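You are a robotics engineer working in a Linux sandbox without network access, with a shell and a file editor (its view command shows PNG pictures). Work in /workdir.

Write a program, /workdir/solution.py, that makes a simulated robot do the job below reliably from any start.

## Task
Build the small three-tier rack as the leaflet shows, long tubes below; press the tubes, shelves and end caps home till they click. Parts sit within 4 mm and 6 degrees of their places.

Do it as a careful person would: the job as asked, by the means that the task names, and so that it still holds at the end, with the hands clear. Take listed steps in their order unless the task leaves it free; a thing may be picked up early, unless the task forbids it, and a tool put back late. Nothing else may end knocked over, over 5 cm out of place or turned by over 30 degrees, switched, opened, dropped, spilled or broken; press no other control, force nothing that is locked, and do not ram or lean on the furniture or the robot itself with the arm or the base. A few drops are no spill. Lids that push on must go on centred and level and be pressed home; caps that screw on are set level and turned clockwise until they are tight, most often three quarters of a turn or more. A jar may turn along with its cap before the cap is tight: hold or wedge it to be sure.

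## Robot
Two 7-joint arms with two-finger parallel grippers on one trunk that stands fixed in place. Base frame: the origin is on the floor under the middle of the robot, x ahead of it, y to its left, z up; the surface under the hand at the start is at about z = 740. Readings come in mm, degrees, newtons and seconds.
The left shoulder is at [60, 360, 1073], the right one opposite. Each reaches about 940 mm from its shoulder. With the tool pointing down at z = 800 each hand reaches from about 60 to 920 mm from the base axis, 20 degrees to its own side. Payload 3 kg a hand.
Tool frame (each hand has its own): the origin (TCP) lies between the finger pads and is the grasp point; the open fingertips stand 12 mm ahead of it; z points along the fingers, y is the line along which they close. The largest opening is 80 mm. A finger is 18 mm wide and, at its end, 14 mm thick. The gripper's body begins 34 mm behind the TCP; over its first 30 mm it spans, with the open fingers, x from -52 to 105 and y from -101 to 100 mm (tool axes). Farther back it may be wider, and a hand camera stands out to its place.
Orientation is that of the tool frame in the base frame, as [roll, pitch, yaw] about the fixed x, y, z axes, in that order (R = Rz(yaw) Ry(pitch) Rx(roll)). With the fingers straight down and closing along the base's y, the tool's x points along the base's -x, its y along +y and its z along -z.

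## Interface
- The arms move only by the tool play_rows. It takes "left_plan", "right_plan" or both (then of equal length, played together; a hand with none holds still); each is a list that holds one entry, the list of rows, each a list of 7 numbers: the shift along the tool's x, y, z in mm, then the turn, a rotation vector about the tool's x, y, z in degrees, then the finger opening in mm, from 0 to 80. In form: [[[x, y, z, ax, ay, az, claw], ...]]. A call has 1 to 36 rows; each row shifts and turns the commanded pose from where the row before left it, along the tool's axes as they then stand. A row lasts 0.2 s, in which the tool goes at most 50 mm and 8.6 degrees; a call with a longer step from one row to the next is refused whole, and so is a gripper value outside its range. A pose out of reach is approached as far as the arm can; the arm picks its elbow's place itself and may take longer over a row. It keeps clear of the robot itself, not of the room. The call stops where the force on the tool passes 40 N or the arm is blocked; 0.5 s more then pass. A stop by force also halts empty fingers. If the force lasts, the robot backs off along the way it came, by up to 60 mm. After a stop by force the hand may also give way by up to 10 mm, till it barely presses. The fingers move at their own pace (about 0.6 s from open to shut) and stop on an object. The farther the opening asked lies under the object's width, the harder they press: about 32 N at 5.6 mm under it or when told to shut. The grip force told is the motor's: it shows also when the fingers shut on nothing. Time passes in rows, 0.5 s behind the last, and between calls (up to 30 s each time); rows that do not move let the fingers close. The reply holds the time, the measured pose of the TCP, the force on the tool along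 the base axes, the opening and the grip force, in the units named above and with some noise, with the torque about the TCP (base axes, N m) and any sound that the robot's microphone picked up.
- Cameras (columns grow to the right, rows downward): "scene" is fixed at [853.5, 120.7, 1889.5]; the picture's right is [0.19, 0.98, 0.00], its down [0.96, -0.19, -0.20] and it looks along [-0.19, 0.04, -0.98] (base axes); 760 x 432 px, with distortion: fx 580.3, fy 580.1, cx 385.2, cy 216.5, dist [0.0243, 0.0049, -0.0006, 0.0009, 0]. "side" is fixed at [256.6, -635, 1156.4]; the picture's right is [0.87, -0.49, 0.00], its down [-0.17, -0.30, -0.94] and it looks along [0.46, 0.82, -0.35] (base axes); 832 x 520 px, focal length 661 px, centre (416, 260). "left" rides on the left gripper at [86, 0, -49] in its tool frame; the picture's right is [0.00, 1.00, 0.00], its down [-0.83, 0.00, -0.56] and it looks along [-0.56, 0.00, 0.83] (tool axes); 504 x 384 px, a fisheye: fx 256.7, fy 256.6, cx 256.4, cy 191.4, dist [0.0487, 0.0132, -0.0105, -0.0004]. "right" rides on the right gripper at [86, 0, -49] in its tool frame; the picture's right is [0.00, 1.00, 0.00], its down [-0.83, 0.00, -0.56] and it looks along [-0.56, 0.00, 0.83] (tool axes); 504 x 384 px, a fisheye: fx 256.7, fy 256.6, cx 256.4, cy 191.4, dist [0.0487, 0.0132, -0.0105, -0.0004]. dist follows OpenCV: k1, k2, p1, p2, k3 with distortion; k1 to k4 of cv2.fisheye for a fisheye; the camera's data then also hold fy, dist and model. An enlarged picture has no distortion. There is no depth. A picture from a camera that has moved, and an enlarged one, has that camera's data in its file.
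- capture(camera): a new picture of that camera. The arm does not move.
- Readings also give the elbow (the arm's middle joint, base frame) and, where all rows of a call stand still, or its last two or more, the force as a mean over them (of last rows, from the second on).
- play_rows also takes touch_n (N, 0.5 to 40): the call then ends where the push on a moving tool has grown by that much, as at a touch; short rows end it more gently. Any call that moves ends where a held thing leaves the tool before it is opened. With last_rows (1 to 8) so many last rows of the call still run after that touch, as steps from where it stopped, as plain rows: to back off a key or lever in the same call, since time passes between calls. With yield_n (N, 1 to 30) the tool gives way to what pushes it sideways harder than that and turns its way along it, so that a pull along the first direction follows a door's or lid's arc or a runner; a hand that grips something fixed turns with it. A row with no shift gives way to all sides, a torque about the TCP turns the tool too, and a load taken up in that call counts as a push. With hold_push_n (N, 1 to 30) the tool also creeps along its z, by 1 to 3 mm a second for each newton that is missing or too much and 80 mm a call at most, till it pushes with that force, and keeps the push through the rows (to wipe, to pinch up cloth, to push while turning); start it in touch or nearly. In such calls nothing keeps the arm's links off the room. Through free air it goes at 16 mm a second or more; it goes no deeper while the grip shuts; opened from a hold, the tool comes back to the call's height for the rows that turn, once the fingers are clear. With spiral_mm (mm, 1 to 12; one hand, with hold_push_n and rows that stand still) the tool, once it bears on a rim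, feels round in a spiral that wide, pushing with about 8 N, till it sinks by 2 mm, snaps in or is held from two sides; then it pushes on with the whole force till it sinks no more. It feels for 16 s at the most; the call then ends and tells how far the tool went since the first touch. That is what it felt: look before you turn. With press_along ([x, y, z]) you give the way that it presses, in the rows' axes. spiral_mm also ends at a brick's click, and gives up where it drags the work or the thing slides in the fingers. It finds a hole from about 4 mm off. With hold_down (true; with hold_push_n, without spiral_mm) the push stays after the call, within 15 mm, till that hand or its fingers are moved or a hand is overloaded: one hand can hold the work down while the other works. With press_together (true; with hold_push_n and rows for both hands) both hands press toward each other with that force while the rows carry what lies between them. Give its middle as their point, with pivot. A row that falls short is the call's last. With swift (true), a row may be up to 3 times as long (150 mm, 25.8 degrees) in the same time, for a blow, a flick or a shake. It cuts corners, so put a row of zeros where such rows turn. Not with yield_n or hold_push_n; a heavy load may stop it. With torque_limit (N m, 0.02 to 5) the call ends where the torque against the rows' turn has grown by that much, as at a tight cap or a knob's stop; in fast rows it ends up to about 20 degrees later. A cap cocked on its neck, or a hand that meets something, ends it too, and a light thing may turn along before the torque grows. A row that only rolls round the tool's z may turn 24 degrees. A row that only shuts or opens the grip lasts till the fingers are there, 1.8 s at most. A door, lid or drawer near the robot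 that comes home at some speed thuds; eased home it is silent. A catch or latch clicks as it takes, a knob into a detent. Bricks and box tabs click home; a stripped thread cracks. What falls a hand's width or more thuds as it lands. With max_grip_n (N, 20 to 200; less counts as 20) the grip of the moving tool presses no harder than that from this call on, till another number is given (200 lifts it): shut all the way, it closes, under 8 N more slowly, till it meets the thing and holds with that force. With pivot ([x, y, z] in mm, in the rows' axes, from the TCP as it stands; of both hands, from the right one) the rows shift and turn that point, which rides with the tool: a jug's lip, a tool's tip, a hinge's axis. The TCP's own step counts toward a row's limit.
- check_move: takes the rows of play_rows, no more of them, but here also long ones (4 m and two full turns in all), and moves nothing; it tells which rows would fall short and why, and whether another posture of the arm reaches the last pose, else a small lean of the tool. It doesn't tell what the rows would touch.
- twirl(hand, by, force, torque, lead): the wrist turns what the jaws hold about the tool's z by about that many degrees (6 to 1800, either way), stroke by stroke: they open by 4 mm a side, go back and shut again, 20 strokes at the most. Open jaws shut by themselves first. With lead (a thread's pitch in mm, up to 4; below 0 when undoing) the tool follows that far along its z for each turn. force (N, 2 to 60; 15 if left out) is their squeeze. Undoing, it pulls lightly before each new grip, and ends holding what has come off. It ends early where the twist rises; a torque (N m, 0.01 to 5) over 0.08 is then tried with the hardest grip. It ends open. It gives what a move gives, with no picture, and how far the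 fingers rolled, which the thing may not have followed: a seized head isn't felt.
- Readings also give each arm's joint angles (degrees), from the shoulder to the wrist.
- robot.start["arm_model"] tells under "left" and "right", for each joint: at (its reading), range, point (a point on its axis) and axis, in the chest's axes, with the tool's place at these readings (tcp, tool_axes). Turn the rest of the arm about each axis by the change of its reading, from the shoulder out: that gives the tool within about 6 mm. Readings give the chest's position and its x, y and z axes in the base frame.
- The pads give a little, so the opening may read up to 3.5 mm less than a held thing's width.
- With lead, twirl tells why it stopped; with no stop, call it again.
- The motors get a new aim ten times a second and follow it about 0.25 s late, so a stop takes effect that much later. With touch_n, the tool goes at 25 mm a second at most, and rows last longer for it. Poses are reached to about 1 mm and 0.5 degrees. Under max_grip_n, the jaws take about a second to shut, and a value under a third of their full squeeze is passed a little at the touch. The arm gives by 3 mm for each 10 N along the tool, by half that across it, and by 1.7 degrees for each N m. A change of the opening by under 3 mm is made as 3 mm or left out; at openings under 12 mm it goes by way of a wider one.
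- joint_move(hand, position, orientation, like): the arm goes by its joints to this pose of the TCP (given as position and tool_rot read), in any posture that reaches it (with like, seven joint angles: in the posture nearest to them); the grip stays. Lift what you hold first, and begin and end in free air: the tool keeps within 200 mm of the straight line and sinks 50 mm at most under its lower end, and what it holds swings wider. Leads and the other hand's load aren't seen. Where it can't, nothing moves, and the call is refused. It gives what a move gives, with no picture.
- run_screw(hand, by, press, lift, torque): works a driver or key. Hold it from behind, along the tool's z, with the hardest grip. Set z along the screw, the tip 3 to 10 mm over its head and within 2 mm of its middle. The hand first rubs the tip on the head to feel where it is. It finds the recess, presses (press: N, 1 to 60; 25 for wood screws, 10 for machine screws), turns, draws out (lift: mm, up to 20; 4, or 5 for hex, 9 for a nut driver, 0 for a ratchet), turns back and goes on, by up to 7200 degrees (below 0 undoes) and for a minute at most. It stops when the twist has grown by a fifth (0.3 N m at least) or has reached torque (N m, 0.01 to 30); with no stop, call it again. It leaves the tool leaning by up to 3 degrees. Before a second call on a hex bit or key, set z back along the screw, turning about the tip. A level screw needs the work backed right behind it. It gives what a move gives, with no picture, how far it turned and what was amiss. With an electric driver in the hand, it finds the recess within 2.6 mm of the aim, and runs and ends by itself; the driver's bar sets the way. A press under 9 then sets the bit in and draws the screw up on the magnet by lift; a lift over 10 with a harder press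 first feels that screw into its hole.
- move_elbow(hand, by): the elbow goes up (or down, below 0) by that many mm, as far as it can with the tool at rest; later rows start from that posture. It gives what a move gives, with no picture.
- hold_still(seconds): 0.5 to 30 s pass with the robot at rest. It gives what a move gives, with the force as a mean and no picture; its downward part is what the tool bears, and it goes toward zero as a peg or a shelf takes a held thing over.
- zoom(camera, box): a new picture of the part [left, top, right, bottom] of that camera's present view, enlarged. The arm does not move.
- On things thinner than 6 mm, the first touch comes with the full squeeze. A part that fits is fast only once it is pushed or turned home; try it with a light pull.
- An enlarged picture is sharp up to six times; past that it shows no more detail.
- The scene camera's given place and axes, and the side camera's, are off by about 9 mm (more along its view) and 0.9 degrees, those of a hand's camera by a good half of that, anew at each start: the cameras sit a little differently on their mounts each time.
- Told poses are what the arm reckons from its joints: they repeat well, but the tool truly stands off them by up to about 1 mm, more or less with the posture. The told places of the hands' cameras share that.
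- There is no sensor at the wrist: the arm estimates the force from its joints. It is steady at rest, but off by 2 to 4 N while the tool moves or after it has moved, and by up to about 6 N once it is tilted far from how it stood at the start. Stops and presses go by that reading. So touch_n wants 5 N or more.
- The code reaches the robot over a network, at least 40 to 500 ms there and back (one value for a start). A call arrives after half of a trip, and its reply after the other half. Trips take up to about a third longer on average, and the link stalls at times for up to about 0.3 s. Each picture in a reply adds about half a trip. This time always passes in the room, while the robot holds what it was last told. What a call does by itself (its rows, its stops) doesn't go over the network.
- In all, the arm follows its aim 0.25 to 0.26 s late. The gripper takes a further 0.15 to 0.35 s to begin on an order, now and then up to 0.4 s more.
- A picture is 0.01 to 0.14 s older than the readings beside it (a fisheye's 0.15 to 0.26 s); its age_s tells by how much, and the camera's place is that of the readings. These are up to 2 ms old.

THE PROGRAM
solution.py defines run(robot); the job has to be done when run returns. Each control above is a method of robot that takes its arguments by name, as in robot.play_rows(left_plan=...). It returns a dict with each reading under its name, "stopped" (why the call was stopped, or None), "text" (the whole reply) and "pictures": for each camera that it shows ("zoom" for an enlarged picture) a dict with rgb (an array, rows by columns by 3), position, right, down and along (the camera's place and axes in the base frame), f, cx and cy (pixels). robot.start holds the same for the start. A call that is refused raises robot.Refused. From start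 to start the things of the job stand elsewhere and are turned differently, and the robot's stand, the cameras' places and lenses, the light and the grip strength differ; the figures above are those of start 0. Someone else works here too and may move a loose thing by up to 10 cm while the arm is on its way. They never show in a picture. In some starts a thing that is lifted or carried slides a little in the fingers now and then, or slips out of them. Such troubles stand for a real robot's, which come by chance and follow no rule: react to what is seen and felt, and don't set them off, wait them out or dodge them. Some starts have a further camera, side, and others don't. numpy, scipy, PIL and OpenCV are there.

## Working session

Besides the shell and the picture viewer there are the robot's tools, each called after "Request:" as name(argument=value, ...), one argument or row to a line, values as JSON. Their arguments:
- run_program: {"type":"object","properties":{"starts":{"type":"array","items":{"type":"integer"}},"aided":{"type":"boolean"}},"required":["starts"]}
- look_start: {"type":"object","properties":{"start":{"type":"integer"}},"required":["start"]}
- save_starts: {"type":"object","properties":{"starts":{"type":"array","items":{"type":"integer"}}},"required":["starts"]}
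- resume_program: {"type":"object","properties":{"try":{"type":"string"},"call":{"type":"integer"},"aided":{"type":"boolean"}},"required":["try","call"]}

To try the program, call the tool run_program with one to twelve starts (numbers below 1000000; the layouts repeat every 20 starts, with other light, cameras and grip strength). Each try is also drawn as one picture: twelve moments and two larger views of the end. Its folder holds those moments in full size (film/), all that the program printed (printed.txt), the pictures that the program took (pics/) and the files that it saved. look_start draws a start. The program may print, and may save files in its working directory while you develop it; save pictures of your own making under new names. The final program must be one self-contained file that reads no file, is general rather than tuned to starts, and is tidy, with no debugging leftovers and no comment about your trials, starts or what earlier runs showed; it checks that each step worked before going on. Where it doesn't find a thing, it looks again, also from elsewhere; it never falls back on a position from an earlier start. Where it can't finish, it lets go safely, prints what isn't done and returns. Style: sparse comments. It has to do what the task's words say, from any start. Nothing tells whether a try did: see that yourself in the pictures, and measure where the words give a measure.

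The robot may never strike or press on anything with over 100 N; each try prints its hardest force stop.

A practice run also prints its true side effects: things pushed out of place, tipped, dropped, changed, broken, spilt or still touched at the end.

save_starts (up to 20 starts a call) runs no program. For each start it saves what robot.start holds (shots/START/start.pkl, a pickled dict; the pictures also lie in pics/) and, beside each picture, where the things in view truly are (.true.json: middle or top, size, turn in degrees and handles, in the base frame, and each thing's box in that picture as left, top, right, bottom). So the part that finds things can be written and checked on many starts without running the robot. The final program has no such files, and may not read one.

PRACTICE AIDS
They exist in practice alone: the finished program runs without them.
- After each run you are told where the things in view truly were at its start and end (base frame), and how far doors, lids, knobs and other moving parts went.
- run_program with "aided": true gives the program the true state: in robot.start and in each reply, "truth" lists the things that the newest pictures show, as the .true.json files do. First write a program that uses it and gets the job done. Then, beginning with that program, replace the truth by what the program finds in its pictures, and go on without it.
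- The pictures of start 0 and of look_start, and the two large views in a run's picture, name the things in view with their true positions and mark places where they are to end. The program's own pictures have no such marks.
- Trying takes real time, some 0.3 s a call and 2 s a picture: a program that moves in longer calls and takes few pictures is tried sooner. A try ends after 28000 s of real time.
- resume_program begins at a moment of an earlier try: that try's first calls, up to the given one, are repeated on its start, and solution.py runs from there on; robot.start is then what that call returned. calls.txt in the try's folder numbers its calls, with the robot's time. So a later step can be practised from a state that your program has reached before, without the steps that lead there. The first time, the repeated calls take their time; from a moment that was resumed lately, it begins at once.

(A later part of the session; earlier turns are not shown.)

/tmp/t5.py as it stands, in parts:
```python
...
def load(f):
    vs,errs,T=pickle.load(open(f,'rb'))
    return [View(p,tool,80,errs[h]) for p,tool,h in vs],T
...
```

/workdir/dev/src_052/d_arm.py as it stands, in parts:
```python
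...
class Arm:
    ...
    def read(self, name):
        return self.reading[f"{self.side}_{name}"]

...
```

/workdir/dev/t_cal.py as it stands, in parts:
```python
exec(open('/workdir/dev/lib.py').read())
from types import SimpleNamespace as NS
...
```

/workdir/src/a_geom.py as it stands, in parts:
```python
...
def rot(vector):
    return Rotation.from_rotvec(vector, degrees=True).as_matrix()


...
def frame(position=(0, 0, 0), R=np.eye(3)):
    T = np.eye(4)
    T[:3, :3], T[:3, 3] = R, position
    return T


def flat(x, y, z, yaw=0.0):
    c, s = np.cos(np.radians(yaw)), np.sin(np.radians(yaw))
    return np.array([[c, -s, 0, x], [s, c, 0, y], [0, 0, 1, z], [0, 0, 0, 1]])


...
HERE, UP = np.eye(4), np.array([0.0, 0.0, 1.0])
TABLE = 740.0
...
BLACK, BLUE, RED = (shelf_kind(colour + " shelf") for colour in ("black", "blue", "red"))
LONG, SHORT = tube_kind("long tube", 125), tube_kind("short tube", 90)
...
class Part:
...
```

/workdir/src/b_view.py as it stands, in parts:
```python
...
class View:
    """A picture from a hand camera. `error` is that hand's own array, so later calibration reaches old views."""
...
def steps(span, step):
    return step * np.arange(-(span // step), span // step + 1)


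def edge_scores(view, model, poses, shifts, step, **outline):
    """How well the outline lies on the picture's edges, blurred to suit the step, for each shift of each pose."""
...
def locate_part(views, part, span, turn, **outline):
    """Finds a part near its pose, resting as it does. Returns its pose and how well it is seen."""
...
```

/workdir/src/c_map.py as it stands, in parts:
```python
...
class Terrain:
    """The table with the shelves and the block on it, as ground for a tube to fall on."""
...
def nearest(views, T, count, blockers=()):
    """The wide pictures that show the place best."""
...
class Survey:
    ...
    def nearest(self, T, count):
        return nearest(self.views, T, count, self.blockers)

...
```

```bash
cd /workdir; cat src/e_plan.py
```

```text
# ---------------------------------------------------------------- what stands where

@dataclass(eq=False)
class Grip:
    spot: tuple
    yaws: tuple
    opening: float
    widths: tuple
    hover: float
    tips: float = 2.5
    cost: float = 0


GRIPS = {PANEL: Grip((0, 0, 46), (90,), 30, (1.2, 4.5), 70), CAP: Grip((0, 0, 15), (90,), 42, (20, 25), 55),
         **{kind: Grip((105, 0, 24), (-90, 90), 12, (5.5, 9.5), 65) for kind in SHELVES},
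         **{kind: Grip((0, 0, kind.height - 21), (90,), 30, (7, 11), 51) for kind in TUBES}}
BY_SLEEVE = Grip((0, 52, 44), (60, 90, 120, 240, 270, 300), 34, (15, 19.5), 70, cost=3)
OFF_CENTRE = [replace(GRIPS[BLACK], spot=(105, y, 24), cost=8) for y in (-26, 26)]
TOPPLED = {PANEL: Grip((0, 52, 26), (), 68, (47, 54), 75), CAP: Grip((0, 0, 9), (), 42, (20, 25), 55),
           **{kind: replace(GRIPS[kind], spot=(0, 0, 16), tips=1.5) for kind in TUBES}}
YAWS_AND_TILTS_TO_PASS_ON = {PANEL: [(-90, 0), (-90, 10), (-90, 20), (90, -10), (90, -20), (90, -35)],
                             CAP: [(0, -15), (0, -25)], **{kind: [(0, 0), (0, 15), (0, -15)] for kind in TUBES}}
MEETING_PLACE = (520, 0, 1190)


def alike(kind, T):
    """The poses in which a part of that kind looks the same."""
    step = 360 if Part(kind, T).toppled else 10 if kind in ROUND else 180
    return np.array([T @ flat(0, 0, 0, turn) for turn in range(0, 360, step)])


def grasp_at(spot, grip, yaw, tilt):
    """The tool at a spot over the floor z = 0, raised if the fingertips would come too low."""
    overhang = 12 * np.cos(np.radians(tilt)) + 9 * abs(np.sin(np.radians(tilt)))
    return down((*spot[:2], max(spot[2], grip.tips + overhang)), yaw, tilt)


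def grasps(part, grip, tilt=0):
    poses = alike(part.kind, part.T) if part.kind in GRIPS else part.T[None]
    return np.concatenate([poses @ grasp_at(grip.spot, grip, yaw, tilt) for yaw in grip.yaws])


def meeting(giver, load):
    """Where the hands meet in a V to pass on a part that was taken toppled: the giver's, the taker's and its pose."""
    kind, middle = load.kind, raised(HERE, load.kind.height / 2)
    leaning = frame(MEETING_PLACE, rot([(78 if kind is CAP else 45) * giver.sign, 0, 0])) @ inv(middle)
    pose = leaning @ flat(0, 0, 0, 90)
    flips = [HERE] + [middle @ frame(R=rot([180, 0, 0])) @ inv(middle)] * (kind is not CAP)
    giving = min((pose @ turn @ flip @ inv(load.T) for turn in alike(kind, HERE) for flip in flips),
                 key=lambda tool: tool[0 if kind is PANEL else 2, 0] + tool[2, 2])
    if kind is PANEL:
        away = np.sign(MEETING_PLACE[0] - giving[0, 3])
        return giving, leaning @ down((15 * away, 0, 45), 0, -20 * away), pose
    return giving, leaning @ down(GRIPS[kind].spot), pose


@dataclass
class Rack:
    """The topmost shelf of the rack, with the parts on it in that shelf's frame."""
    deck: Part
    fittings: tuple = ()

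    def solids(self, *kinds):
        return models(part for part in self.fittings if part.kind in kinds)

    @property
    def model(self):
        return self.deck.kind.model + self.solids(LONG, SHORT)

    @property
    def fitted(self):
        return [Part(part.kind, self.deck.T @ part.T) for part in self.fittings]

    @property
    def clutter(self):
        return placed(self.solids(PANEL, CAP), self.deck.T)

    @property
    def surface(self):
        boxes = [Box((-114, -61, TABLE - self.deck.T[2, 3]), (114, 61, CLOTH_HEIGHT))]
        boxes += [Box((x - 7, y - 7, CLOTH_HEIGHT), (x + 7, y + 7, SOCKET_HEIGHT)) for x, y in SOCKETS]
        return apply(self.deck.T, np.vstack([box.surface() for box in boxes] + [part.surface for part in self.fittings]))

    def block(self, top):
        """A box round the rack up to that height, as a model."""
        return [(Box((-114, -61, TABLE), (114, 61, top)), raised(self.deck.T, -self.deck.T[2, 3]))]

    @property
    def post_top(self):
        return max(part.T[2, 3] + part.kind.height for part in self.fittings)

    def seats(self, kind):
        """Where parts of that kind are still missing, in the deck's frame."""
        if kind in TUBES:
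            seats = [flat(x, y, SOCKET_HEIGHT - SOCKET_DEPTH) for x, y in SOCKETS]
        elif kind is PANEL:
            seats = [flat(x, 0, SOCKET_HEIGHT) for x in (-105, 105)]
        elif kind is CAP:
            seats = [flat(x, y, SOCKET_HEIGHT - CAP_DEPTH) for x, y in SOCKETS]
        else:
            seats = [flat(0, 0, self.post_top - SOCKET_DEPTH)]
        return [seat for seat in seats if not any(norm(seat[:3, 3] - part.T[:3, 3]) < 1 for part in self.fittings)]

    def entry(self, kind):
        """How far over its seat a part first meets the rack."""
        return self.post_top - SOCKET_HEIGHT if kind is PANEL else CAP_DEPTH if kind is CAP else SOCKET_DEPTH

    def shortfall(self, kind):
        """How far over its seat a panel is let go, as the hand can't go down between long tubes."""
        return max(0, self.entry(kind) - GRIPS[PANEL].spot[2] - 35) if kind is PANEL else 0

    def goal(self, kind, seat):
        return raised(self.deck.T @ seat, self.shortfall(kind))

    def plus(self, kind, seat):
        if kind in SHELVES:
            return Rack(Part(kind, self.deck.T @ seat))
        return Rack(self.deck, (*self.fittings, Part(kind, seat)))

    def moved_to(self, T):
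        return Rack(Part(self.deck.kind, flat(*T[:2, 3], self.deck.T[2, 3], yaw_of(T))), self.fittings)

    def as_load(self):
        """The whole rack as one part, and its grips: the top of a tube, or else an end bar of the top shelf."""
        rise, posts = self.deck.T[2, 3] - TABLE, [part for part in self.fittings if part.kind in TUBES]
        grips = [replace(GRIPS[part.kind], spot=(*part.xy, rise + self.post_top - 8), yaws=(-90, 90), hover=60)
                 for part in posts] or [replace(GRIPS[BLACK], spot=(x, 0, rise + CLOTH_HEIGHT)) for x in (-105, 105)]
        size = (*BLACK.size[:2], self.surface[:, 2].max() - TABLE)
        return Part(Kind("rack", placed(self.model, raised(HERE, rise)), size), raised(self.deck.T, -rise)), grips


class Room:
    """The table top, and what may stand up beside it (a wall) and on its far side (the leaflet, leaning back)."""

    def __init__(self, top, swept):
        self.top = top
        self.edge_distance, self.far_distance = distance_map(top), far_distance(top)
        spanned = GRID[0, top.any(0), 1]
        self.sides = min(spanned.min(), swept[0]), max(spanned.max(), swept[1])
        self.known_spots = {}

    def clearance(self, points):
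        y = points[..., 1]
        leant = points[..., :2] - 0.3 * (points[..., 2:] - TABLE) * [1, 0]
        return np.minimum(np.minimum(y - self.sides[0], self.sides[1] - y), self.far_distance[cells(leant)])

    def spots(self, kind, *groups):
        """Level poses all over the table, with their distances from its edge, its far side and each group of parts."""
        if kind not in self.known_spots:
            poses = np.array([flat(x, y, TABLE, turn) for x, y in GRID[::6, ::6][self.edge_distance[::6, ::6] > 25]
                              for turn in ((0,) if kind is CAP else range(0, 180, 15)) if 340 < x < 840])
            foot = kind.surface[kind.surface[:, 2] == 0]
            covered = np.vstack([np.int32(np.ravel_multi_index(cells(apply_each(some, foot)), GRID.shape[:2]))
                                 for some in np.array_split(poses, 12)])
            inside = self.edge_distance.take(covered).min(1) > 20
            self.known_spots[kind] = poses[inside], covered[inside]
        poses, covered = self.known_spots[kind]
        fields = [self.edge_distance, self.far_distance] + [distance_map(~footprint(group, 0)) for group in groups]
        return poses, [field.take(covered).min(1) for field in fields]


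@dataclass
class World:
    room: Room
    parts: list
    rack: Rack = None

    def of(self, *kinds):
        """The parts of those kinds, but for toppled ones."""
        return [part for part in self.parts if part.kind in kinds and not part.toppled]

    @property
    def large(self):
        """The things that a part may fall onto."""
        return self.of(BLUE, RED, BLOCK) + ([self.rack.deck] if self.rack else [])

    def beside(self, part):
        """The solids that may hide the part."""
        solids = models(other for other in self.parts if other is not part and norm(other.xy - part.xy) < 220)
        if self.rack:
            solids += self.rack.block(self.rack.deck.T[2, 3]) + models([self.rack.deck, *self.rack.fitted])
        return solids

    def without(self, *parts):
        return World(self.room, [part for part in self.parts if part not in parts], self.rack)

    def with_rack(self, rack):
        return World(self.room, self.parts, rack)

    def with_part(self, part):
        """The world once that part is set down; the black shelf then is the rack."""
        if part.kind is BLACK:
            return self.with_rack(Rack(part))
        return World(self.room, self.parts + [part], self.rack)

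    def clearances(self, arm, poses, opening, load=None):
        """For each tool pose the gap (up to 30) to the things on the table, and the gap to the room."""
        things = np.vstack([thing.surface for thing in self.parts + [self.rack] if thing] + [[0, 0, 0]])
        solids = [(box, HERE) for box in HAND_BOXES + finger_boxes(opening)]
        solids += [(load.kind.box, load.T)] if load else []
        hull = np.vstack([apply(pose, box.surface(45)) for box, pose in solids])
        reached, balls = apply_each(poses, hull), arm.balls(poses)
        near = things[((things > reached.min((0, 1)) - 30) & (things < reached.max((0, 1)) + 30)).all(1)]
        local = apply_each(inv(poses), near)
        close = ((local > hull.min(0) - 30) & (local < hull.max(0) + 30)).all(2)
        gaps = np.full(close.shape, 30.0)
        gaps[close] = np.min([box.distance(apply(inv(pose), local[close])) for box, pose in solids], axis=0)
        forearm = (KDTree(things).query(balls)[0] - FOREARM_BALLS[:, 2]).min(1)
        hand = apply_each(poses, np.vstack([box.corners() for box in HAND_BOXES]))
        table = np.minimum(hand[..., 2].min(1), (balls[..., 2] - FOREARM_BALLS[:, 2]).min(1)) - TABLE
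        walls = np.minimum(self.room.clearance(reached).min(1), self.room.clearance(balls[:, 0]) - 60)
        return np.min([gaps.min(1, initial=30), forearm, table], axis=0), walls

    def costs(self, arm, poses, opening, hover=0.0, margin=0.0):
        """How poor each pose is for reach and room; infinite where it can't be taken."""
        poses = np.array(poses)
        cost = np.maximum(arm.posture(poses)[2], arm.posture(flat(0, 0, hover) @ poses)[2])
        apart = norm(poses[:, :2, 3] - arm.home[:2, 3] * [1, -1], axis=1)
        cost += np.where(apart < 230, np.inf, 2 * ramp(apart, 330, 230) + ramp(arm.sign * poses[:, 1, 3], 0, -240))
        for snag in arm.snags:
            turned = abs(wrap(yaw_of(poses) - yaw_of(snag), 180))
            cost += 12 * ramp(turned, 70, 0) * (norm(poses[:, :3, 3] - snag[:3, 3], axis=1) < 15)
        able = np.isfinite(cost)
        if able.any():
            gaps, walls = self.clearances(arm, poses[able], opening)
            walls -= margin
            cost[able] += np.where((gaps < 2) | (walls < -10), np.inf,
                                   6 * ramp(gaps, 16, 2) ** 2 + 8 * ramp(walls, 45, -10) ** 2)
        return cost

    def take_cost(self, arm, part):
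        grip = GRIPS[part.kind]
        return self.costs(arm, grasps(part, grip), grip.opening, grip.hover).min()

    def best_goal(self, arm, load, goal, grip):
        """The cost of bringing a load (in the tool's frame) to the goal, and the best of the poses that look alike."""
        goals = alike(load.kind, goal)
        cost = self.costs(arm, goals @ inv(load.T), grip.opening, hover=50)
        return cost.min(), goals[cost.argmin()]

    def route(self, arm, goal):
        """Waypoints that go up and across, clear of everything, and end over the goal."""
        best_cost, best = np.inf, None
        for detour, way in sorted(arm.ways(goal), key=lambda option: option[0]):
            if detour >= best_cost:
                break
            poses = [arm.pose]
            for T in way:
                poses += arm.line(poses[-1], T)
            poses = self.over_things(arm, np.array(poses))
            walls = self.clearances(arm, poses, arm.read("grip_width"), arm.load)[1]
            widening = 4 * np.arange(len(poses))
            wanted = np.minimum(np.minimum(walls[0] + widening, walls[-1] + widening[::-1]), 45)
            cost = detour + (wanted - walls).max(initial=0) / 3 + 30 * np.isinf(arm.posture(poses)[2][1:]).sum()
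            if cost < best_cost:
                best_cost, best = cost, list(poses)
        if best_cost > 100:
            raise Trouble(f"no way for the {arm.side} arm")
        return best

    def over_things(self, arm, poses):
        """Raises a path until the hand and its load pass over everything, in one arch."""
        lowest = arm.load.surface if arm.load else [[0, 0, 12]]
        hanging = poses[0, 2, 3] - apply(poses[0], lowest)[:, 2].min()
        poses[:, 2, 3] = np.maximum(poses[:, 2, 3], TABLE + 62 + hanging)
        low = np.arange(len(poses))
        for _ in range(30):
            low = low[self.clearances(arm, poses[low], max(arm.opening, arm.read("grip_width")), arm.load)[0] < 24]
            if not len(low):
                break
            poses[low, 2, 3] += 14
        z = np.pad(poses[:, 2, 3], 1, "edge")
        z = np.max([z[:-2], z[1:-1], z[2:]], axis=0)
        poses[:, 2, 3] = np.minimum(np.maximum.accumulate(z), np.maximum.accumulate(z[::-1])[::-1])
        return poses


# ---------------------------------------------------------------- planning

TILTS = (0, 8, -8, 15, -15, 20, -20, 25, -25, 30, -35, -45)


@dataclass
class Move:
    """A part is brought to `goal`: onto a seat of the rack, or else onto the table. A taker may take it over."""
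    cost: float = np.inf
    arm: Arm = None
    part: Part = None
    grip: Grip = None
    grasp: np.ndarray = None
    goal: np.ndarray = None
    seat: np.ndarray = None
    taker: Arm = None

    def __bool__(self):
        return bool(np.isfinite(self.cost))

    def __lt__(self, other):
        return self.cost < other.cost


class Slot:
    """A seat for a panel or cap, in the world as it will be when its turn comes."""

    def __init__(self, arms, world, kind, seat, due):
        self.arms, self.world, self.kind, self.seat, self.due = arms, world, kind, seat, due
        load = Part(kind, inv(grasps(Part(kind, HERE), GRIPS[kind])[0]))
        costs = [world.best_goal(arm, load, world.rack.goal(kind, seat), GRIPS[kind])[0] for arm in arms]
        self.extras = np.minimum(costs, 50) - min(*costs, 50)

    def strain(self, part, T):
        """How much harder than need be it is to fill this seat with the part if that stands at T."""
        if T[2, 3] > TABLE + 5:
            return 50
        others = self.world.without(part)
        return min(50, *(others.take_cost(arm, Part(self.kind, T)) + extra for arm, extra in zip(self.arms, self.extras)))


def spread_out(poses, cost, count, apart):
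    """Indices of the cheapest poses, leaving out those much like an earlier one."""
    cost = cost.copy()
    while count and np.isfinite(cost.min(initial=np.inf)):
        k, count = cost.argmin(), count - 1
        yield k
        near = norm(poses[:, :2, 3] - poses[k, :2, 3], axis=1) < apart
        cost[near] += np.where(abs(wrap(yaw_of(poses[near]) - yaw_of(poses[k]), 180)) < 25, np.inf, 0.7)


class Planner:
    def __init__(self, arms):
        self.arms = arms

    def move(self, world, part, goal, seat=None, arms=None, grips=None):
        """The best hand and grasp for bringing the part to the goal."""
        kind, others, best = part.kind, world.without(part), Move()
        grips = grips or [GRIPS[kind]] + [BY_SLEEVE] * (kind is PANEL and seat is None) + OFF_CENTRE * (kind in SHELVES)
        for grip, tilt, arm in product(grips, TILTS, arms or self.arms):
            extra = abs(tilt) / (10 if kind in TUBES else 4) + grip.cost
            if extra >= best.cost:
                continue
            options = grasps(part, grip, tilt)
            costs = others.costs(arm, options, grip.opening, grip.hover) + extra
            for k in np.argsort(costs)[:1 if kind in ROUND else 4]:
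                if costs[k] < best.cost:
                    cost, turned = others.best_goal(arm, Part(kind, inv(options[k]) @ part.T), goal, grip)
                    best = min(best, Move(costs[k] + cost, arm, part, grip, options[k], turned,
                                          None if seat is None else seat @ inv(goal) @ turned))
        return best

    def pairing(self, world, todo):
        """Gives each panel and cap the slot that suits it. Returns (part, slot, strain) for each."""
        rack, slots, pairs = world.rack, [], []
        for step, kind in enumerate(todo):
            if kind in (PANEL, CAP) and (step == 0 or todo[step - 1] is not kind):
                later = World(world.room, world.of(BLOCK, *todo[step:]), rack)
                slots += [Slot(self.arms, later, kind, seat, step == 0) for seat in rack.seats(kind)]
            rack = rack.plus(kind, rack.seats(kind)[0])
        for kind in (PANEL, CAP):
            parts, own = world.of(kind), [slot for slot in slots if slot.kind is kind]
            if parts and own:
                strains = np.array([[slot.strain(part, part.T) for slot in own] for part in parts])
                pairs += [(parts[i], own[j], strains[i, j]) for i, j in zip(*linear_sum_assignment(strains))]
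        return pairs

    def free_spots(self, world, part, deck, arm):
        """Level poses for a panel or cap within the arm's reach and off the deck's place, and how poor each is."""
        poses, (edge, far, apart, clear) = world.room.spots(part.kind, world.without(part).parts, [deck])
        reach = norm(poses[:, :2, 3] - arm.shoulder[:2], axis=1)
        cost = (4 * ramp(apart, 75, 25) + 4 * ramp(clear, 190, 70) + 2 * ramp(edge, 50, 20) + 3 * ramp(far, 130, 50)
                + 3 * ramp(reach, 660, 790) + 3 * ramp(reach, 430, 340) + norm(poses[:, :2, 3] - part.xy, axis=1) / 400)
        if part.lean and part.kind is CAP:
            cost += abs(reach - 460) / 70 + 4 * ramp(edge, 110, 30)
        cost[(apart < 25) | (clear < 45) | (reach > 820)] = np.inf
        some = list(spread_out(poses, cost, 30 if part.lean else 20, 30))
        return poses[some], cost[some]

    def aside(self, world, part, slot, deck, most=np.inf):
        """Moves a panel or cap to a free spot from where its slot is easy to fill."""
        best = Move()
        for arm in self.arms:
            poses, cost = self.free_spots(world, part, deck, arm)
            strains = np.array([slot.strain(part, T) for T in poses])
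            for k in [k for k in np.argsort(cost + strains) if strains[k] < most][:3]:
                extra = cost[k] / 2 + min(strains[k], 12)
                if extra < best.cost:
                    move = self.move(world, part, poses[k], arms=[arm])
                    best = min(best, replace(move, cost=move.cost + extra))
        return best

    def pass_on(self, world, part, deck):
        """One hand takes a lying panel or tube, or an upturned cap; the other takes it over the right way up."""
        kind, grip, others, best = part.kind, TOPPLED[part.kind], world.without(part), Move()
        if kind is CAP and part.lean < 180:
            return best
        rest, angles = resting(kind, 180 if kind is CAP else 90), YAWS_AND_TILTS_TO_PASS_ON[kind]
        stands = [part.T @ inv(rest) @ flat(0, 0, 0, turn) for turn in range(0, 360, 10 if kind is CAP else 180)]
        spot = apply(rest, grip.spot)
        tools = np.array([stand @ grasp_at(spot, grip, yaw, tilt) for stand in stands for yaw, tilt in angles])
        for giver, taker in (self.arms, self.arms[::-1]):
            taking = others.costs(giver, tools, grip.opening, grip.hover) + (1 + tools[:, 2, 2]) * 20
            if taking.min() >= best.cost:
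                continue
            grasp = tools[taking.argmin()]
            _, tool, pose = meeting(giver, Part(kind, inv(grasp) @ part.T))
            if kind in TUBES:
                goals = [(world.rack.goal(kind, seat), 0, seat) for seat in world.rack.seats(kind)]
            else:
                goals = [(goal, extra, None) for goal, extra in zip(*self.free_spots(world, part, deck, taker))]
            for goal, extra, seat in goals:
                placing = others.best_goal(taker, Part(kind, inv(tool) @ pose), goal, GRIPS[kind])[0] + extra
                best = min(best, Move(taking.min() + placing, giver, part, grip, grasp, goal, seat, taker))
        return best

    def right_cap(self, world, part, deck):
        """Takes a toppled cap and sets it down with the hand tilted the other way, so that it tips upright.

        If it lies badly for that, it is first taken from any side and laid out in a better place.
        """
        grip, others, best = TOPPLED[CAP], world.without(part), Move()
        if part.kind is not CAP:
            return best
        turns, rest = np.arange(0, 360, 10), resting(CAP, part.lean)
        stands, spot = alike(CAP, part.stand), apply(rest, grip.spot)
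        askew = (turns != 0) & (part.lean < 180)
        for arm in self.arms:
            spots, poorness = self.free_spots(world, part, deck, arm)
            for tilt, (yaw, final_tilt) in product((None, *TILTS), ((180, 20), (0, -45))) if len(spots) else ():
                final = grasp_at(spot, grip, yaw, final_tilt)
                if tilt is None:
                    grasp, lean, extra = final, part.lean - 65, np.where(askew, np.inf, 0)
                else:
                    grasp, lean, extra = grasp_at(spot, grip, yaw, tilt), part.lean, 8 + abs(tilt) / 8 + 8 * askew
                taking = others.costs(arm, stands @ grasp, grip.opening, grip.hover) + extra
                if taking.min() < best.cost:
                    places = np.array([T @ flat(0, 0, 0, arm.heading(T[:3, 3]) - yaw) for T in spots])
                    tools = places @ resting(CAP, lean) @ inv(rest) @ grasp
                    placing = poorness + others.costs(arm, tools, grip.opening, 50)
                    placing += 0 if tilt is None else others.costs(arm, places @ final, grip.opening, grip.hover)
                    taken = stands[taking.argmin()] @ grasp
                    best = min(best, Move(taking.min() + placing.min(), arm, part, grip, taken,
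                                          tools[placing.argmin()] @ inv(taken) @ part.T))
        return best

    def move_base(self, world, site, todo):
        """Clears the site, frees the black shelf if need be, and then brings it there."""
        base, deck = world.of(BLACK)[0], Part(BLACK, site)
        in_the_way = [part for part in world.parts if part.kind in SMALL
                      and BLACK.box.distance(apply(inv(site), part.surface) * [1, 1, 0]).min() < 25]
        if not in_the_way:
            move = self.move(world, base, site)
            if move.cost < 7:
                return move
            in_the_way = [part for part in world.of(PANEL, CAP)
                          if self.move(world.without(part), base, site).cost < move.cost - 3]
            if not in_the_way:
                return move
        for part, slot, _ in self.pairing(world.without(base).with_part(deck), todo):
            move = part in in_the_way and self.aside(world, part, slot, deck)
            if move:
                return move
        return Move()

    def shift_rack(self, world, todo):
        whole, grips = world.rack.as_load()
        return self.move(world.with_rack(None), whole, self.choose_site(world, todo), grips=grips)

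    def next_move(self, world, site, todo):
        for part in world.parts:
            deck = world.rack.deck if world.rack else Part(BLACK, site)
            move = part.toppled and (self.pass_on(world, part, deck) or self.right_cap(world, part, deck))
            if move:
                return move
        if not world.rack:
            return self.move_base(world, site, todo)
        kind, rack = todo[0], world.rack
        pairs = self.pairing(world, todo) if kind in (PANEL, CAP) or not rack.fittings else []
        for part, slot, strain in pairs:
            move = strain > 6 and self.aside(world, part, slot, rack.deck, min(strain - 3, 5))
            if move:
                return move
        choices = [[(part, slot.seat) for part, slot, _ in pairs if slot.due],
                   product([part for part in world.of(kind) if part.propped], rack.seats(kind))]
        if kind in TUBES and world.of(kind):
            shoulder = min((arm.shoulder for arm in self.arms), key=lambda s: norm(s[:2] - world.of(kind)[0].xy))
            farthest = max(rack.seats(kind), key=lambda seat: norm((rack.deck.T @ seat)[:3, 3] - shoulder))
            choices.append(product(world.of(kind), [farthest]))
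        for choice in choices + [product(world.of(kind), rack.seats(kind))]:
            move = min((self.move(world, part, rack.goal(kind, seat), seat) for part, seat in choice), default=Move())
            if move:
                return move
        return Move()

    def rehearse(self, world, site, todo, limit):
        """The number of parts that would be left over with the rack at that site, and the cost of the whole job."""
        total = 0
        while todo and total < limit:
            move = self.next_move(world, site, todo)
            if not move:
                break
            total += 2 + move.cost + max(move.cost - 6, 0)
            world = world.without(move.part)
            if move.seat is None:
                world = world.with_part(Part(move.part.kind, move.goal).at_rest(TABLE))
            else:
                world, todo = world.with_rack(world.rack.plus(todo[0], move.seat)), todo[1:]
        return len(todo), total

    def choose_site(self, world, todo):
        """A place for the rack that both hands reach well and that needs little clearing."""
        base = world.rack.deck if world.rack else world.of(BLACK)[0]
        loose = [part for part in world.parts if part.kind in (PANEL, CAP) or part.lean]
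        groups = [world.of(BLOCK), world.of(BLUE, RED)] + [[part] for part in loose]
        poses, (edge, far, block, shelves, *gaps) = world.room.spots(BLACK, *groups)
        sockets = apply_each(poses, [(x, y, 0) for x, y in SOCKETS])[..., :2]
        left, right = (norm(sockets - arm.shoulder[:2], axis=2) for arm in self.arms)
        cost = (6 * ramp(right.max(1), 700, 790) ** 2 + 4 * ramp(left.max(1), 700, 800) ** 2
                + 4 * ramp(np.minimum(left, right).min(1), 470, 380) + 5 * ramp(block, 130, 40) ** 2
                + 4 * ramp(shelves, 120, 30) ** 2 + 2 * ramp(edge, 50, 20) + 4 * ramp(far, 170, 90)
                + sum(0.7 * ramp(gap, 90, 60) + 0.5 * (gap < 30) for gap in gaps)
                + norm(poses[:, :2, 3] - base.xy, axis=1) / 300 + abs(wrap(yaw_of(poses) - yaw_of(base.T), 180)) / 150)
        cost[(block < 35) | (shelves < 25) | (right.max(1) > 830) | (left.max(1) > 850)] = np.inf
        if world.rack:
            cost += sum(np.where(gap < 30, np.inf, 3 * ramp(gap, 130, 30)) for gap in gaps)
        best, site = (np.inf, 400), None
        for tried, k in enumerate(spread_out(poses, cost, 16, 40)):
            if best[0] == 0 and tried >= (3 if best[1] < 130 else 6):
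                break
            there = world.with_rack(world.rack and world.rack.moved_to(poses[k]))
            outcome = self.rehearse(there, poses[k], todo, 400 if best[0] else best[1])
            log('site', poses[k, :2, 3], yaw_of(poses[k]), cost[k], *outcome)
            if outcome < best:
                best, site = outcome, poses[k]
        if site is None:
            raise Trouble("no place for the rack")
        return site
```

```bash
cd /workdir; sed -n '/^def edge_scores/,/^def locate(/p' src/b_view.py; cat > dev/t_stick.py <<'E'
exec(open('/workdir/dev/lib.py').read())
d='/workdir/runs/056_start233/'
def V(n):
    p,tool,err,half,Ts=pickle.load(open(d+n+'.pkl','rb')); return View(p,tool,2*abs(half+15),err)
deck=Part(BLACK,flat(487.8,-53.1,TABLE,-90))
ter=Terrain([deck])
def search(vs,xy,blockers):
    end=min(ter.ends,key=lambda T: norm(T[:2,3]-xy))
    found=[]
    for (lean,z),aside in product(((35,27),(-23,16)),steps(42,3)):
        T=frame(z*UP,rot([0,lean,0])@rot([aside,0,0])); T=end@T@flat(0,0,(3-z)/T[2,2])
        shifts=np.array([(x,y,0) for x in steps(2,2) for y in steps(42,2)])@end[:3,:3].T
        sc=np.mean([edge_scores(v,LONG.model,[T],shifts@T[:3,:3],2,blockers=blockers)[:,0] for v in vs],axis=0)
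        found.append((frame(shifts[sc.argmax()])@T,sc.max()))
    found.sort(key=lambda f:-f[1])
    out=[]
    for T,s in found[:6]:
        T2,q=locate_part(vs,Part(LONG,T),12,10,blockers=blockers); out.append((T2,q))
        print('    ',np.round(s,2),Part(LONG,T).middle,T[:3,2],'->',np.round(q,2),Part(LONG,T2).middle,T2[:3,2])
for pair in (('o024_inspect','o025_inspect'),('o026_inspect','o027_inspect')):
    t0=time.time(); print(pair); search([V(n) for n in pair],np.array([445,50]),deck.model); print(time.time()-t0)
for f,xy in (('survey012',(445,50)),('survey038',(445,50)),('survey012',(445,-150))):
    vv,E,_=pickle.load(open(d+f+'.pkl','rb')); vs=[View(p,t,30,E[k]) for p,t,k in vv]
    t0=time.time(); print(f,xy); search(nearest(vs,flat(*xy,TABLE),3),np.array(xy),deck.model); print(time.time()-t0)
E
OMP_NUM_THREADS=1 timeout 100 python3 dev/t_stick.py
```

```text
def edge_scores(view, model, poses, shifts, step, **outline):
    """How well the outline lies on the picture's edges, blurred to suit the step, for each shift of each pose."""
    T, scores = poses[len(poses) // 2], np.zeros((len(shifts), len(poses)))
    points, tangents = view.outline(model, T, **outline)
    if len(points) < 8:
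        return scores
    some = slice(None, None, len(points) // 200 + 1)
    points, tangents = points[some], tangents[some]
    image = cv2.GaussianBlur(view.image, (0, 0), max(0.4 * step * view.scale(apply(T, points)).mean(), 0.3))
    slopes = np.dstack([cv2.Sobel(image, -1, 1, 0), cv2.Sobel(image, -1, 0, 1)]) / 8
    for k, pose in enumerate(poses):
        normal = view.normals(apply(pose, points), tangents @ pose[:3, :3].T)[1].astype(np.float32)
        uv = view.project(apply(pose, points + shifts[:, None]))
        both = sample(slopes, uv)
        slope = norm(both[..., :3] * normal[:, :1] + both[..., 3:] * normal[:, 1:], axis=2) * view.inside(uv)
        scores[:, k] = (slope / (slope + 5)).mean(1)
    return scores


def search(view, model, poses, shifts, step, count=1, **outline):
    """The few distinct shifted poses that score best."""
    scores, best = edge_scores(view, model, poses, shifts, step, **outline), []
    while scores.any() and len(best) < count:
        shift, k = np.unravel_index(scores.argmax(), scores.shape)
        best.append(poses[k] @ frame(shifts[shift]))
        scores[norm(shifts - shifts[shift], axis=1) < 3.1 * step] = 0
    return best or [poses[len(poses) // 2]]


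def slide(view, model, T, span, step, turns=(0,), count=1, **outline):
    shifts = np.array(list(product(steps(span, step), steps(span, step), [0])))
    return search(view, model, [T @ flat(0, 0, 0, turn) for turn in turns], shifts, step, count, **outline)


def fit(views, model, prior, sigma, reaches=(6, 4, 3, 2, 2), start=None, **outline):
    """Refines a pose against picture edges. Returns it with the share of the outline that was matched."""
    x = np.zeros(6) if start is None else untwist(inv(prior) @ start)
    stiffness = np.array(sigma, float) ** -2
    for reach in reaches:
        T, matches, scales = prior @ twist(x), [], []
        for view in views:
            points, tangents = view.outline(model, T, **outline)
            if len(points) >= 8:
                edges = view.edges_near(T, points, tangents, reach, dark=outline.get("silhouette"))
                matches.append((view.picture, view.camera, points, *edges))
                scales.append(view.scale(apply(T, points)))
        if not matches:
            return T, 0.0
        weights = np.concatenate([match[-1] for match in matches])

        def misses(x):
            T = prior @ twist(x)
            return np.concatenate([((project(picture, camera, apply(T, points)) - uv) * normal).sum(1)
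                                   for picture, camera, points, uv, normal, _ in matches])

        miss = misses(x)
        J = np.array([(misses(x + 1e-3 * e) - miss) / 1e-3 for e in np.eye(6)]).T
        for _ in range(3):
            w = weights / (1 + (miss / max(reach / 4, 0.4)) ** 2) / 4
            x = x - np.linalg.solve(J.T @ (J * w[:, None]) + np.diag(stiffness), J.T @ (w * miss) + stiffness * x)
            miss = misses(x)
    return prior @ twist(x), float((weights * (abs(miss) < np.maximum(0.8, 0.3 * np.concatenate(scales)))).mean())


def likeliest(fits):
    return max(fits, key=lambda found: found[1], default=(None, 0))


def level(T):
    return flat(*T[:3, 3], yaw_of(T))


def locate(views, model, T, span, turn=0.0, count=1, **outline):
('o024_inspect', 'o025_inspect')
     0.43 [514.36  46.74 781.05] [-0.67  0.43  0.61] -> 0.15 [515.15  46.25 780.49] [-0.68  0.43  0.6 ]
     0.42 [464.01  56.19 791.69] [-0.31  0.55  0.78] -> 0.33 [464.3   55.21 791.57] [-0.31  0.55  0.77]
     0.42 [475.24  50.74 781.05] [0.67 0.43 0.61] -> 0.2 [475.31  50.88 780.9 ] [0.66 0.43 0.61]
     0.41 [465.47  54.72 792.45] [-0.26  0.55  0.79] -> 0.78 [467.    54.62 794.23] [-0.23  0.52  0.82]
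     0.41 [482.19  51.95 782.79] [-0.63  0.45  0.64] -> 0.18 [482.33  52.34 782.53] [-0.63  0.43  0.64]
     0.41 [469.41  47.95 782.79] [0.63 0.45 0.64] -> 0.18 [470.5   48.33 781.3 ] [0.63 0.41 0.66]
2.8579037189483643
('o026_inspect', 'o027_inspect')
     0.45 [467.47  56.72 792.45] [-0.26  0.55  0.79] -> 0.61 [467.89  56.76 792.6 ] [-0.23  0.54  0.81]
     0.45 [467.03  55.16 793.08] [-0.21  0.56  0.8 ] -> 0.62 [468.03  56.71 792.29] [-0.22  0.55  0.8 ]
     0.42 [476.67  25.94 791.25] [ 0.54 -0.33  0.77] -> 0.19 [477.53  29.04 786.15] [ 0.58 -0.33  0.75]
     0.41 [478.28  26.66 789.54] [ 0.59 -0.32  0.74] -> 0.19 [478.03  28.76 786.41] [ 0.61 -0.32  0.72]
     0.41 [476.9   25.27 792.82] [ 0.5  -0.34  0.8 ] -> 0.21 [477.99  28.12 788.73] [ 0.53 -0.33  0.78]
     0.41 [468.66  59.5  793.57] [-0.16  0.57  0.81] -> 0.63 [467.5   58.16 794.34] [-0.22  0.55  0.81]
2.8599493503570557
survey012 (445, 50)
     0.65 [467.47  56.72 792.45] [-0.26  0.55  0.79] -> 0.71 [466.96  53.18 792.6 ] [-0.23  0.52  0.82]
     0.65 [467.03  55.16 793.08] [-0.21  0.56  0.8 ] -> 0.71 [466.75  52.66 792.73] [-0.22  0.53  0.82]
     0.64 [492.19  51.95 782.79] [-0.63  0.45  0.64] -> 0.38 [492.75  50.05 781.59] [-0.62  0.47  0.63]
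     0.64 [496.36  50.74 781.05] [-0.67  0.43  0.61] -> 0.4 [495.57  50.08 781.57] [-0.67  0.45  0.6 ]
     0.63 [488.35  53.1  784.42] [-0.59  0.46  0.66] -> 0.37 [489.66  52.02 784.16] [-0.59  0.48  0.64]
     0.63 [486.79  54.16 785.94] [-0.54  0.48  0.69] -> 0.4 [487.32  52.58 784.93] [-0.55  0.5   0.67]
2.869349241256714
survey038 (445, 50)
     0.6 [467.47  54.72 792.45] [-0.26  0.55  0.79] -> 0.55 [467.36  52.47 791.7 ] [-0.24  0.53  0.81]
     0.59 [465.03  55.16 793.08] [-0.21  0.56  0.8 ] -> 0.54 [466.95  52.78 792.01] [-0.24  0.53  0.82]
     0.57 [496.36  46.74 781.05] [-0.67  0.43  0.61] -> 0.3 [498.64  45.1  784.15] [-0.72  0.21  0.66]
     0.56 [494.19  47.95 782.79] [-0.63  0.45  0.64] -> 0.3 [496.38  46.01 786.13] [-0.69  0.2   0.7 ]
     0.56 [440.75  22.13 800.22] [-0.1  -0.39  0.92] -> 0.51 [437.41  21.73 797.58] [-0.02 -0.4   0.92]
     0.56 [440.26  22.3  799.82] [-0.16 -0.39  0.91] -> 0.45 [437.5   21.58 797.2 ] [-0.04 -0.42  0.91]
2.9470958709716797
survey012 (445, -150)
     0.58 [ 438.26 -128.5   799.82] [-0.16  0.39  0.91] -> 0.52 [ 434.49 -128.39  804.04] [-0.11  0.36  0.93]
     0.56 [ 437.81 -128.73  799.27] [-0.21  0.38  0.9 ] -> 0.5 [ 434.6  -129.81  801.18] [-0.11  0.36  0.93]
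     0.53 [ 433.41 -129.03  798.57] [-0.26  0.38  0.89] -> 0.43 [ 435.58 -131.39  799.53] [-0.12  0.36  0.93]
     0.53 [ 520.75 -128.33  800.22] [-0.1   0.39  0.92] -> 0.36 [ 522.19 -128.51  799.01] [-0.18  0.35  0.92]
     0.52 [ 480.28 -132.86  789.54] [0.59 0.32 0.74] -> 0.29 [ 480.19 -135.94  794.3 ] [0.59 0.38 0.71]
     0.52 [ 508.36 -152.94  781.05] [-0.67 -0.43  0.61] -> 0.35 [ 507.85 -153.1   782.  ] [-0.66 -0.38  0.64]
2.9632818698883057
```

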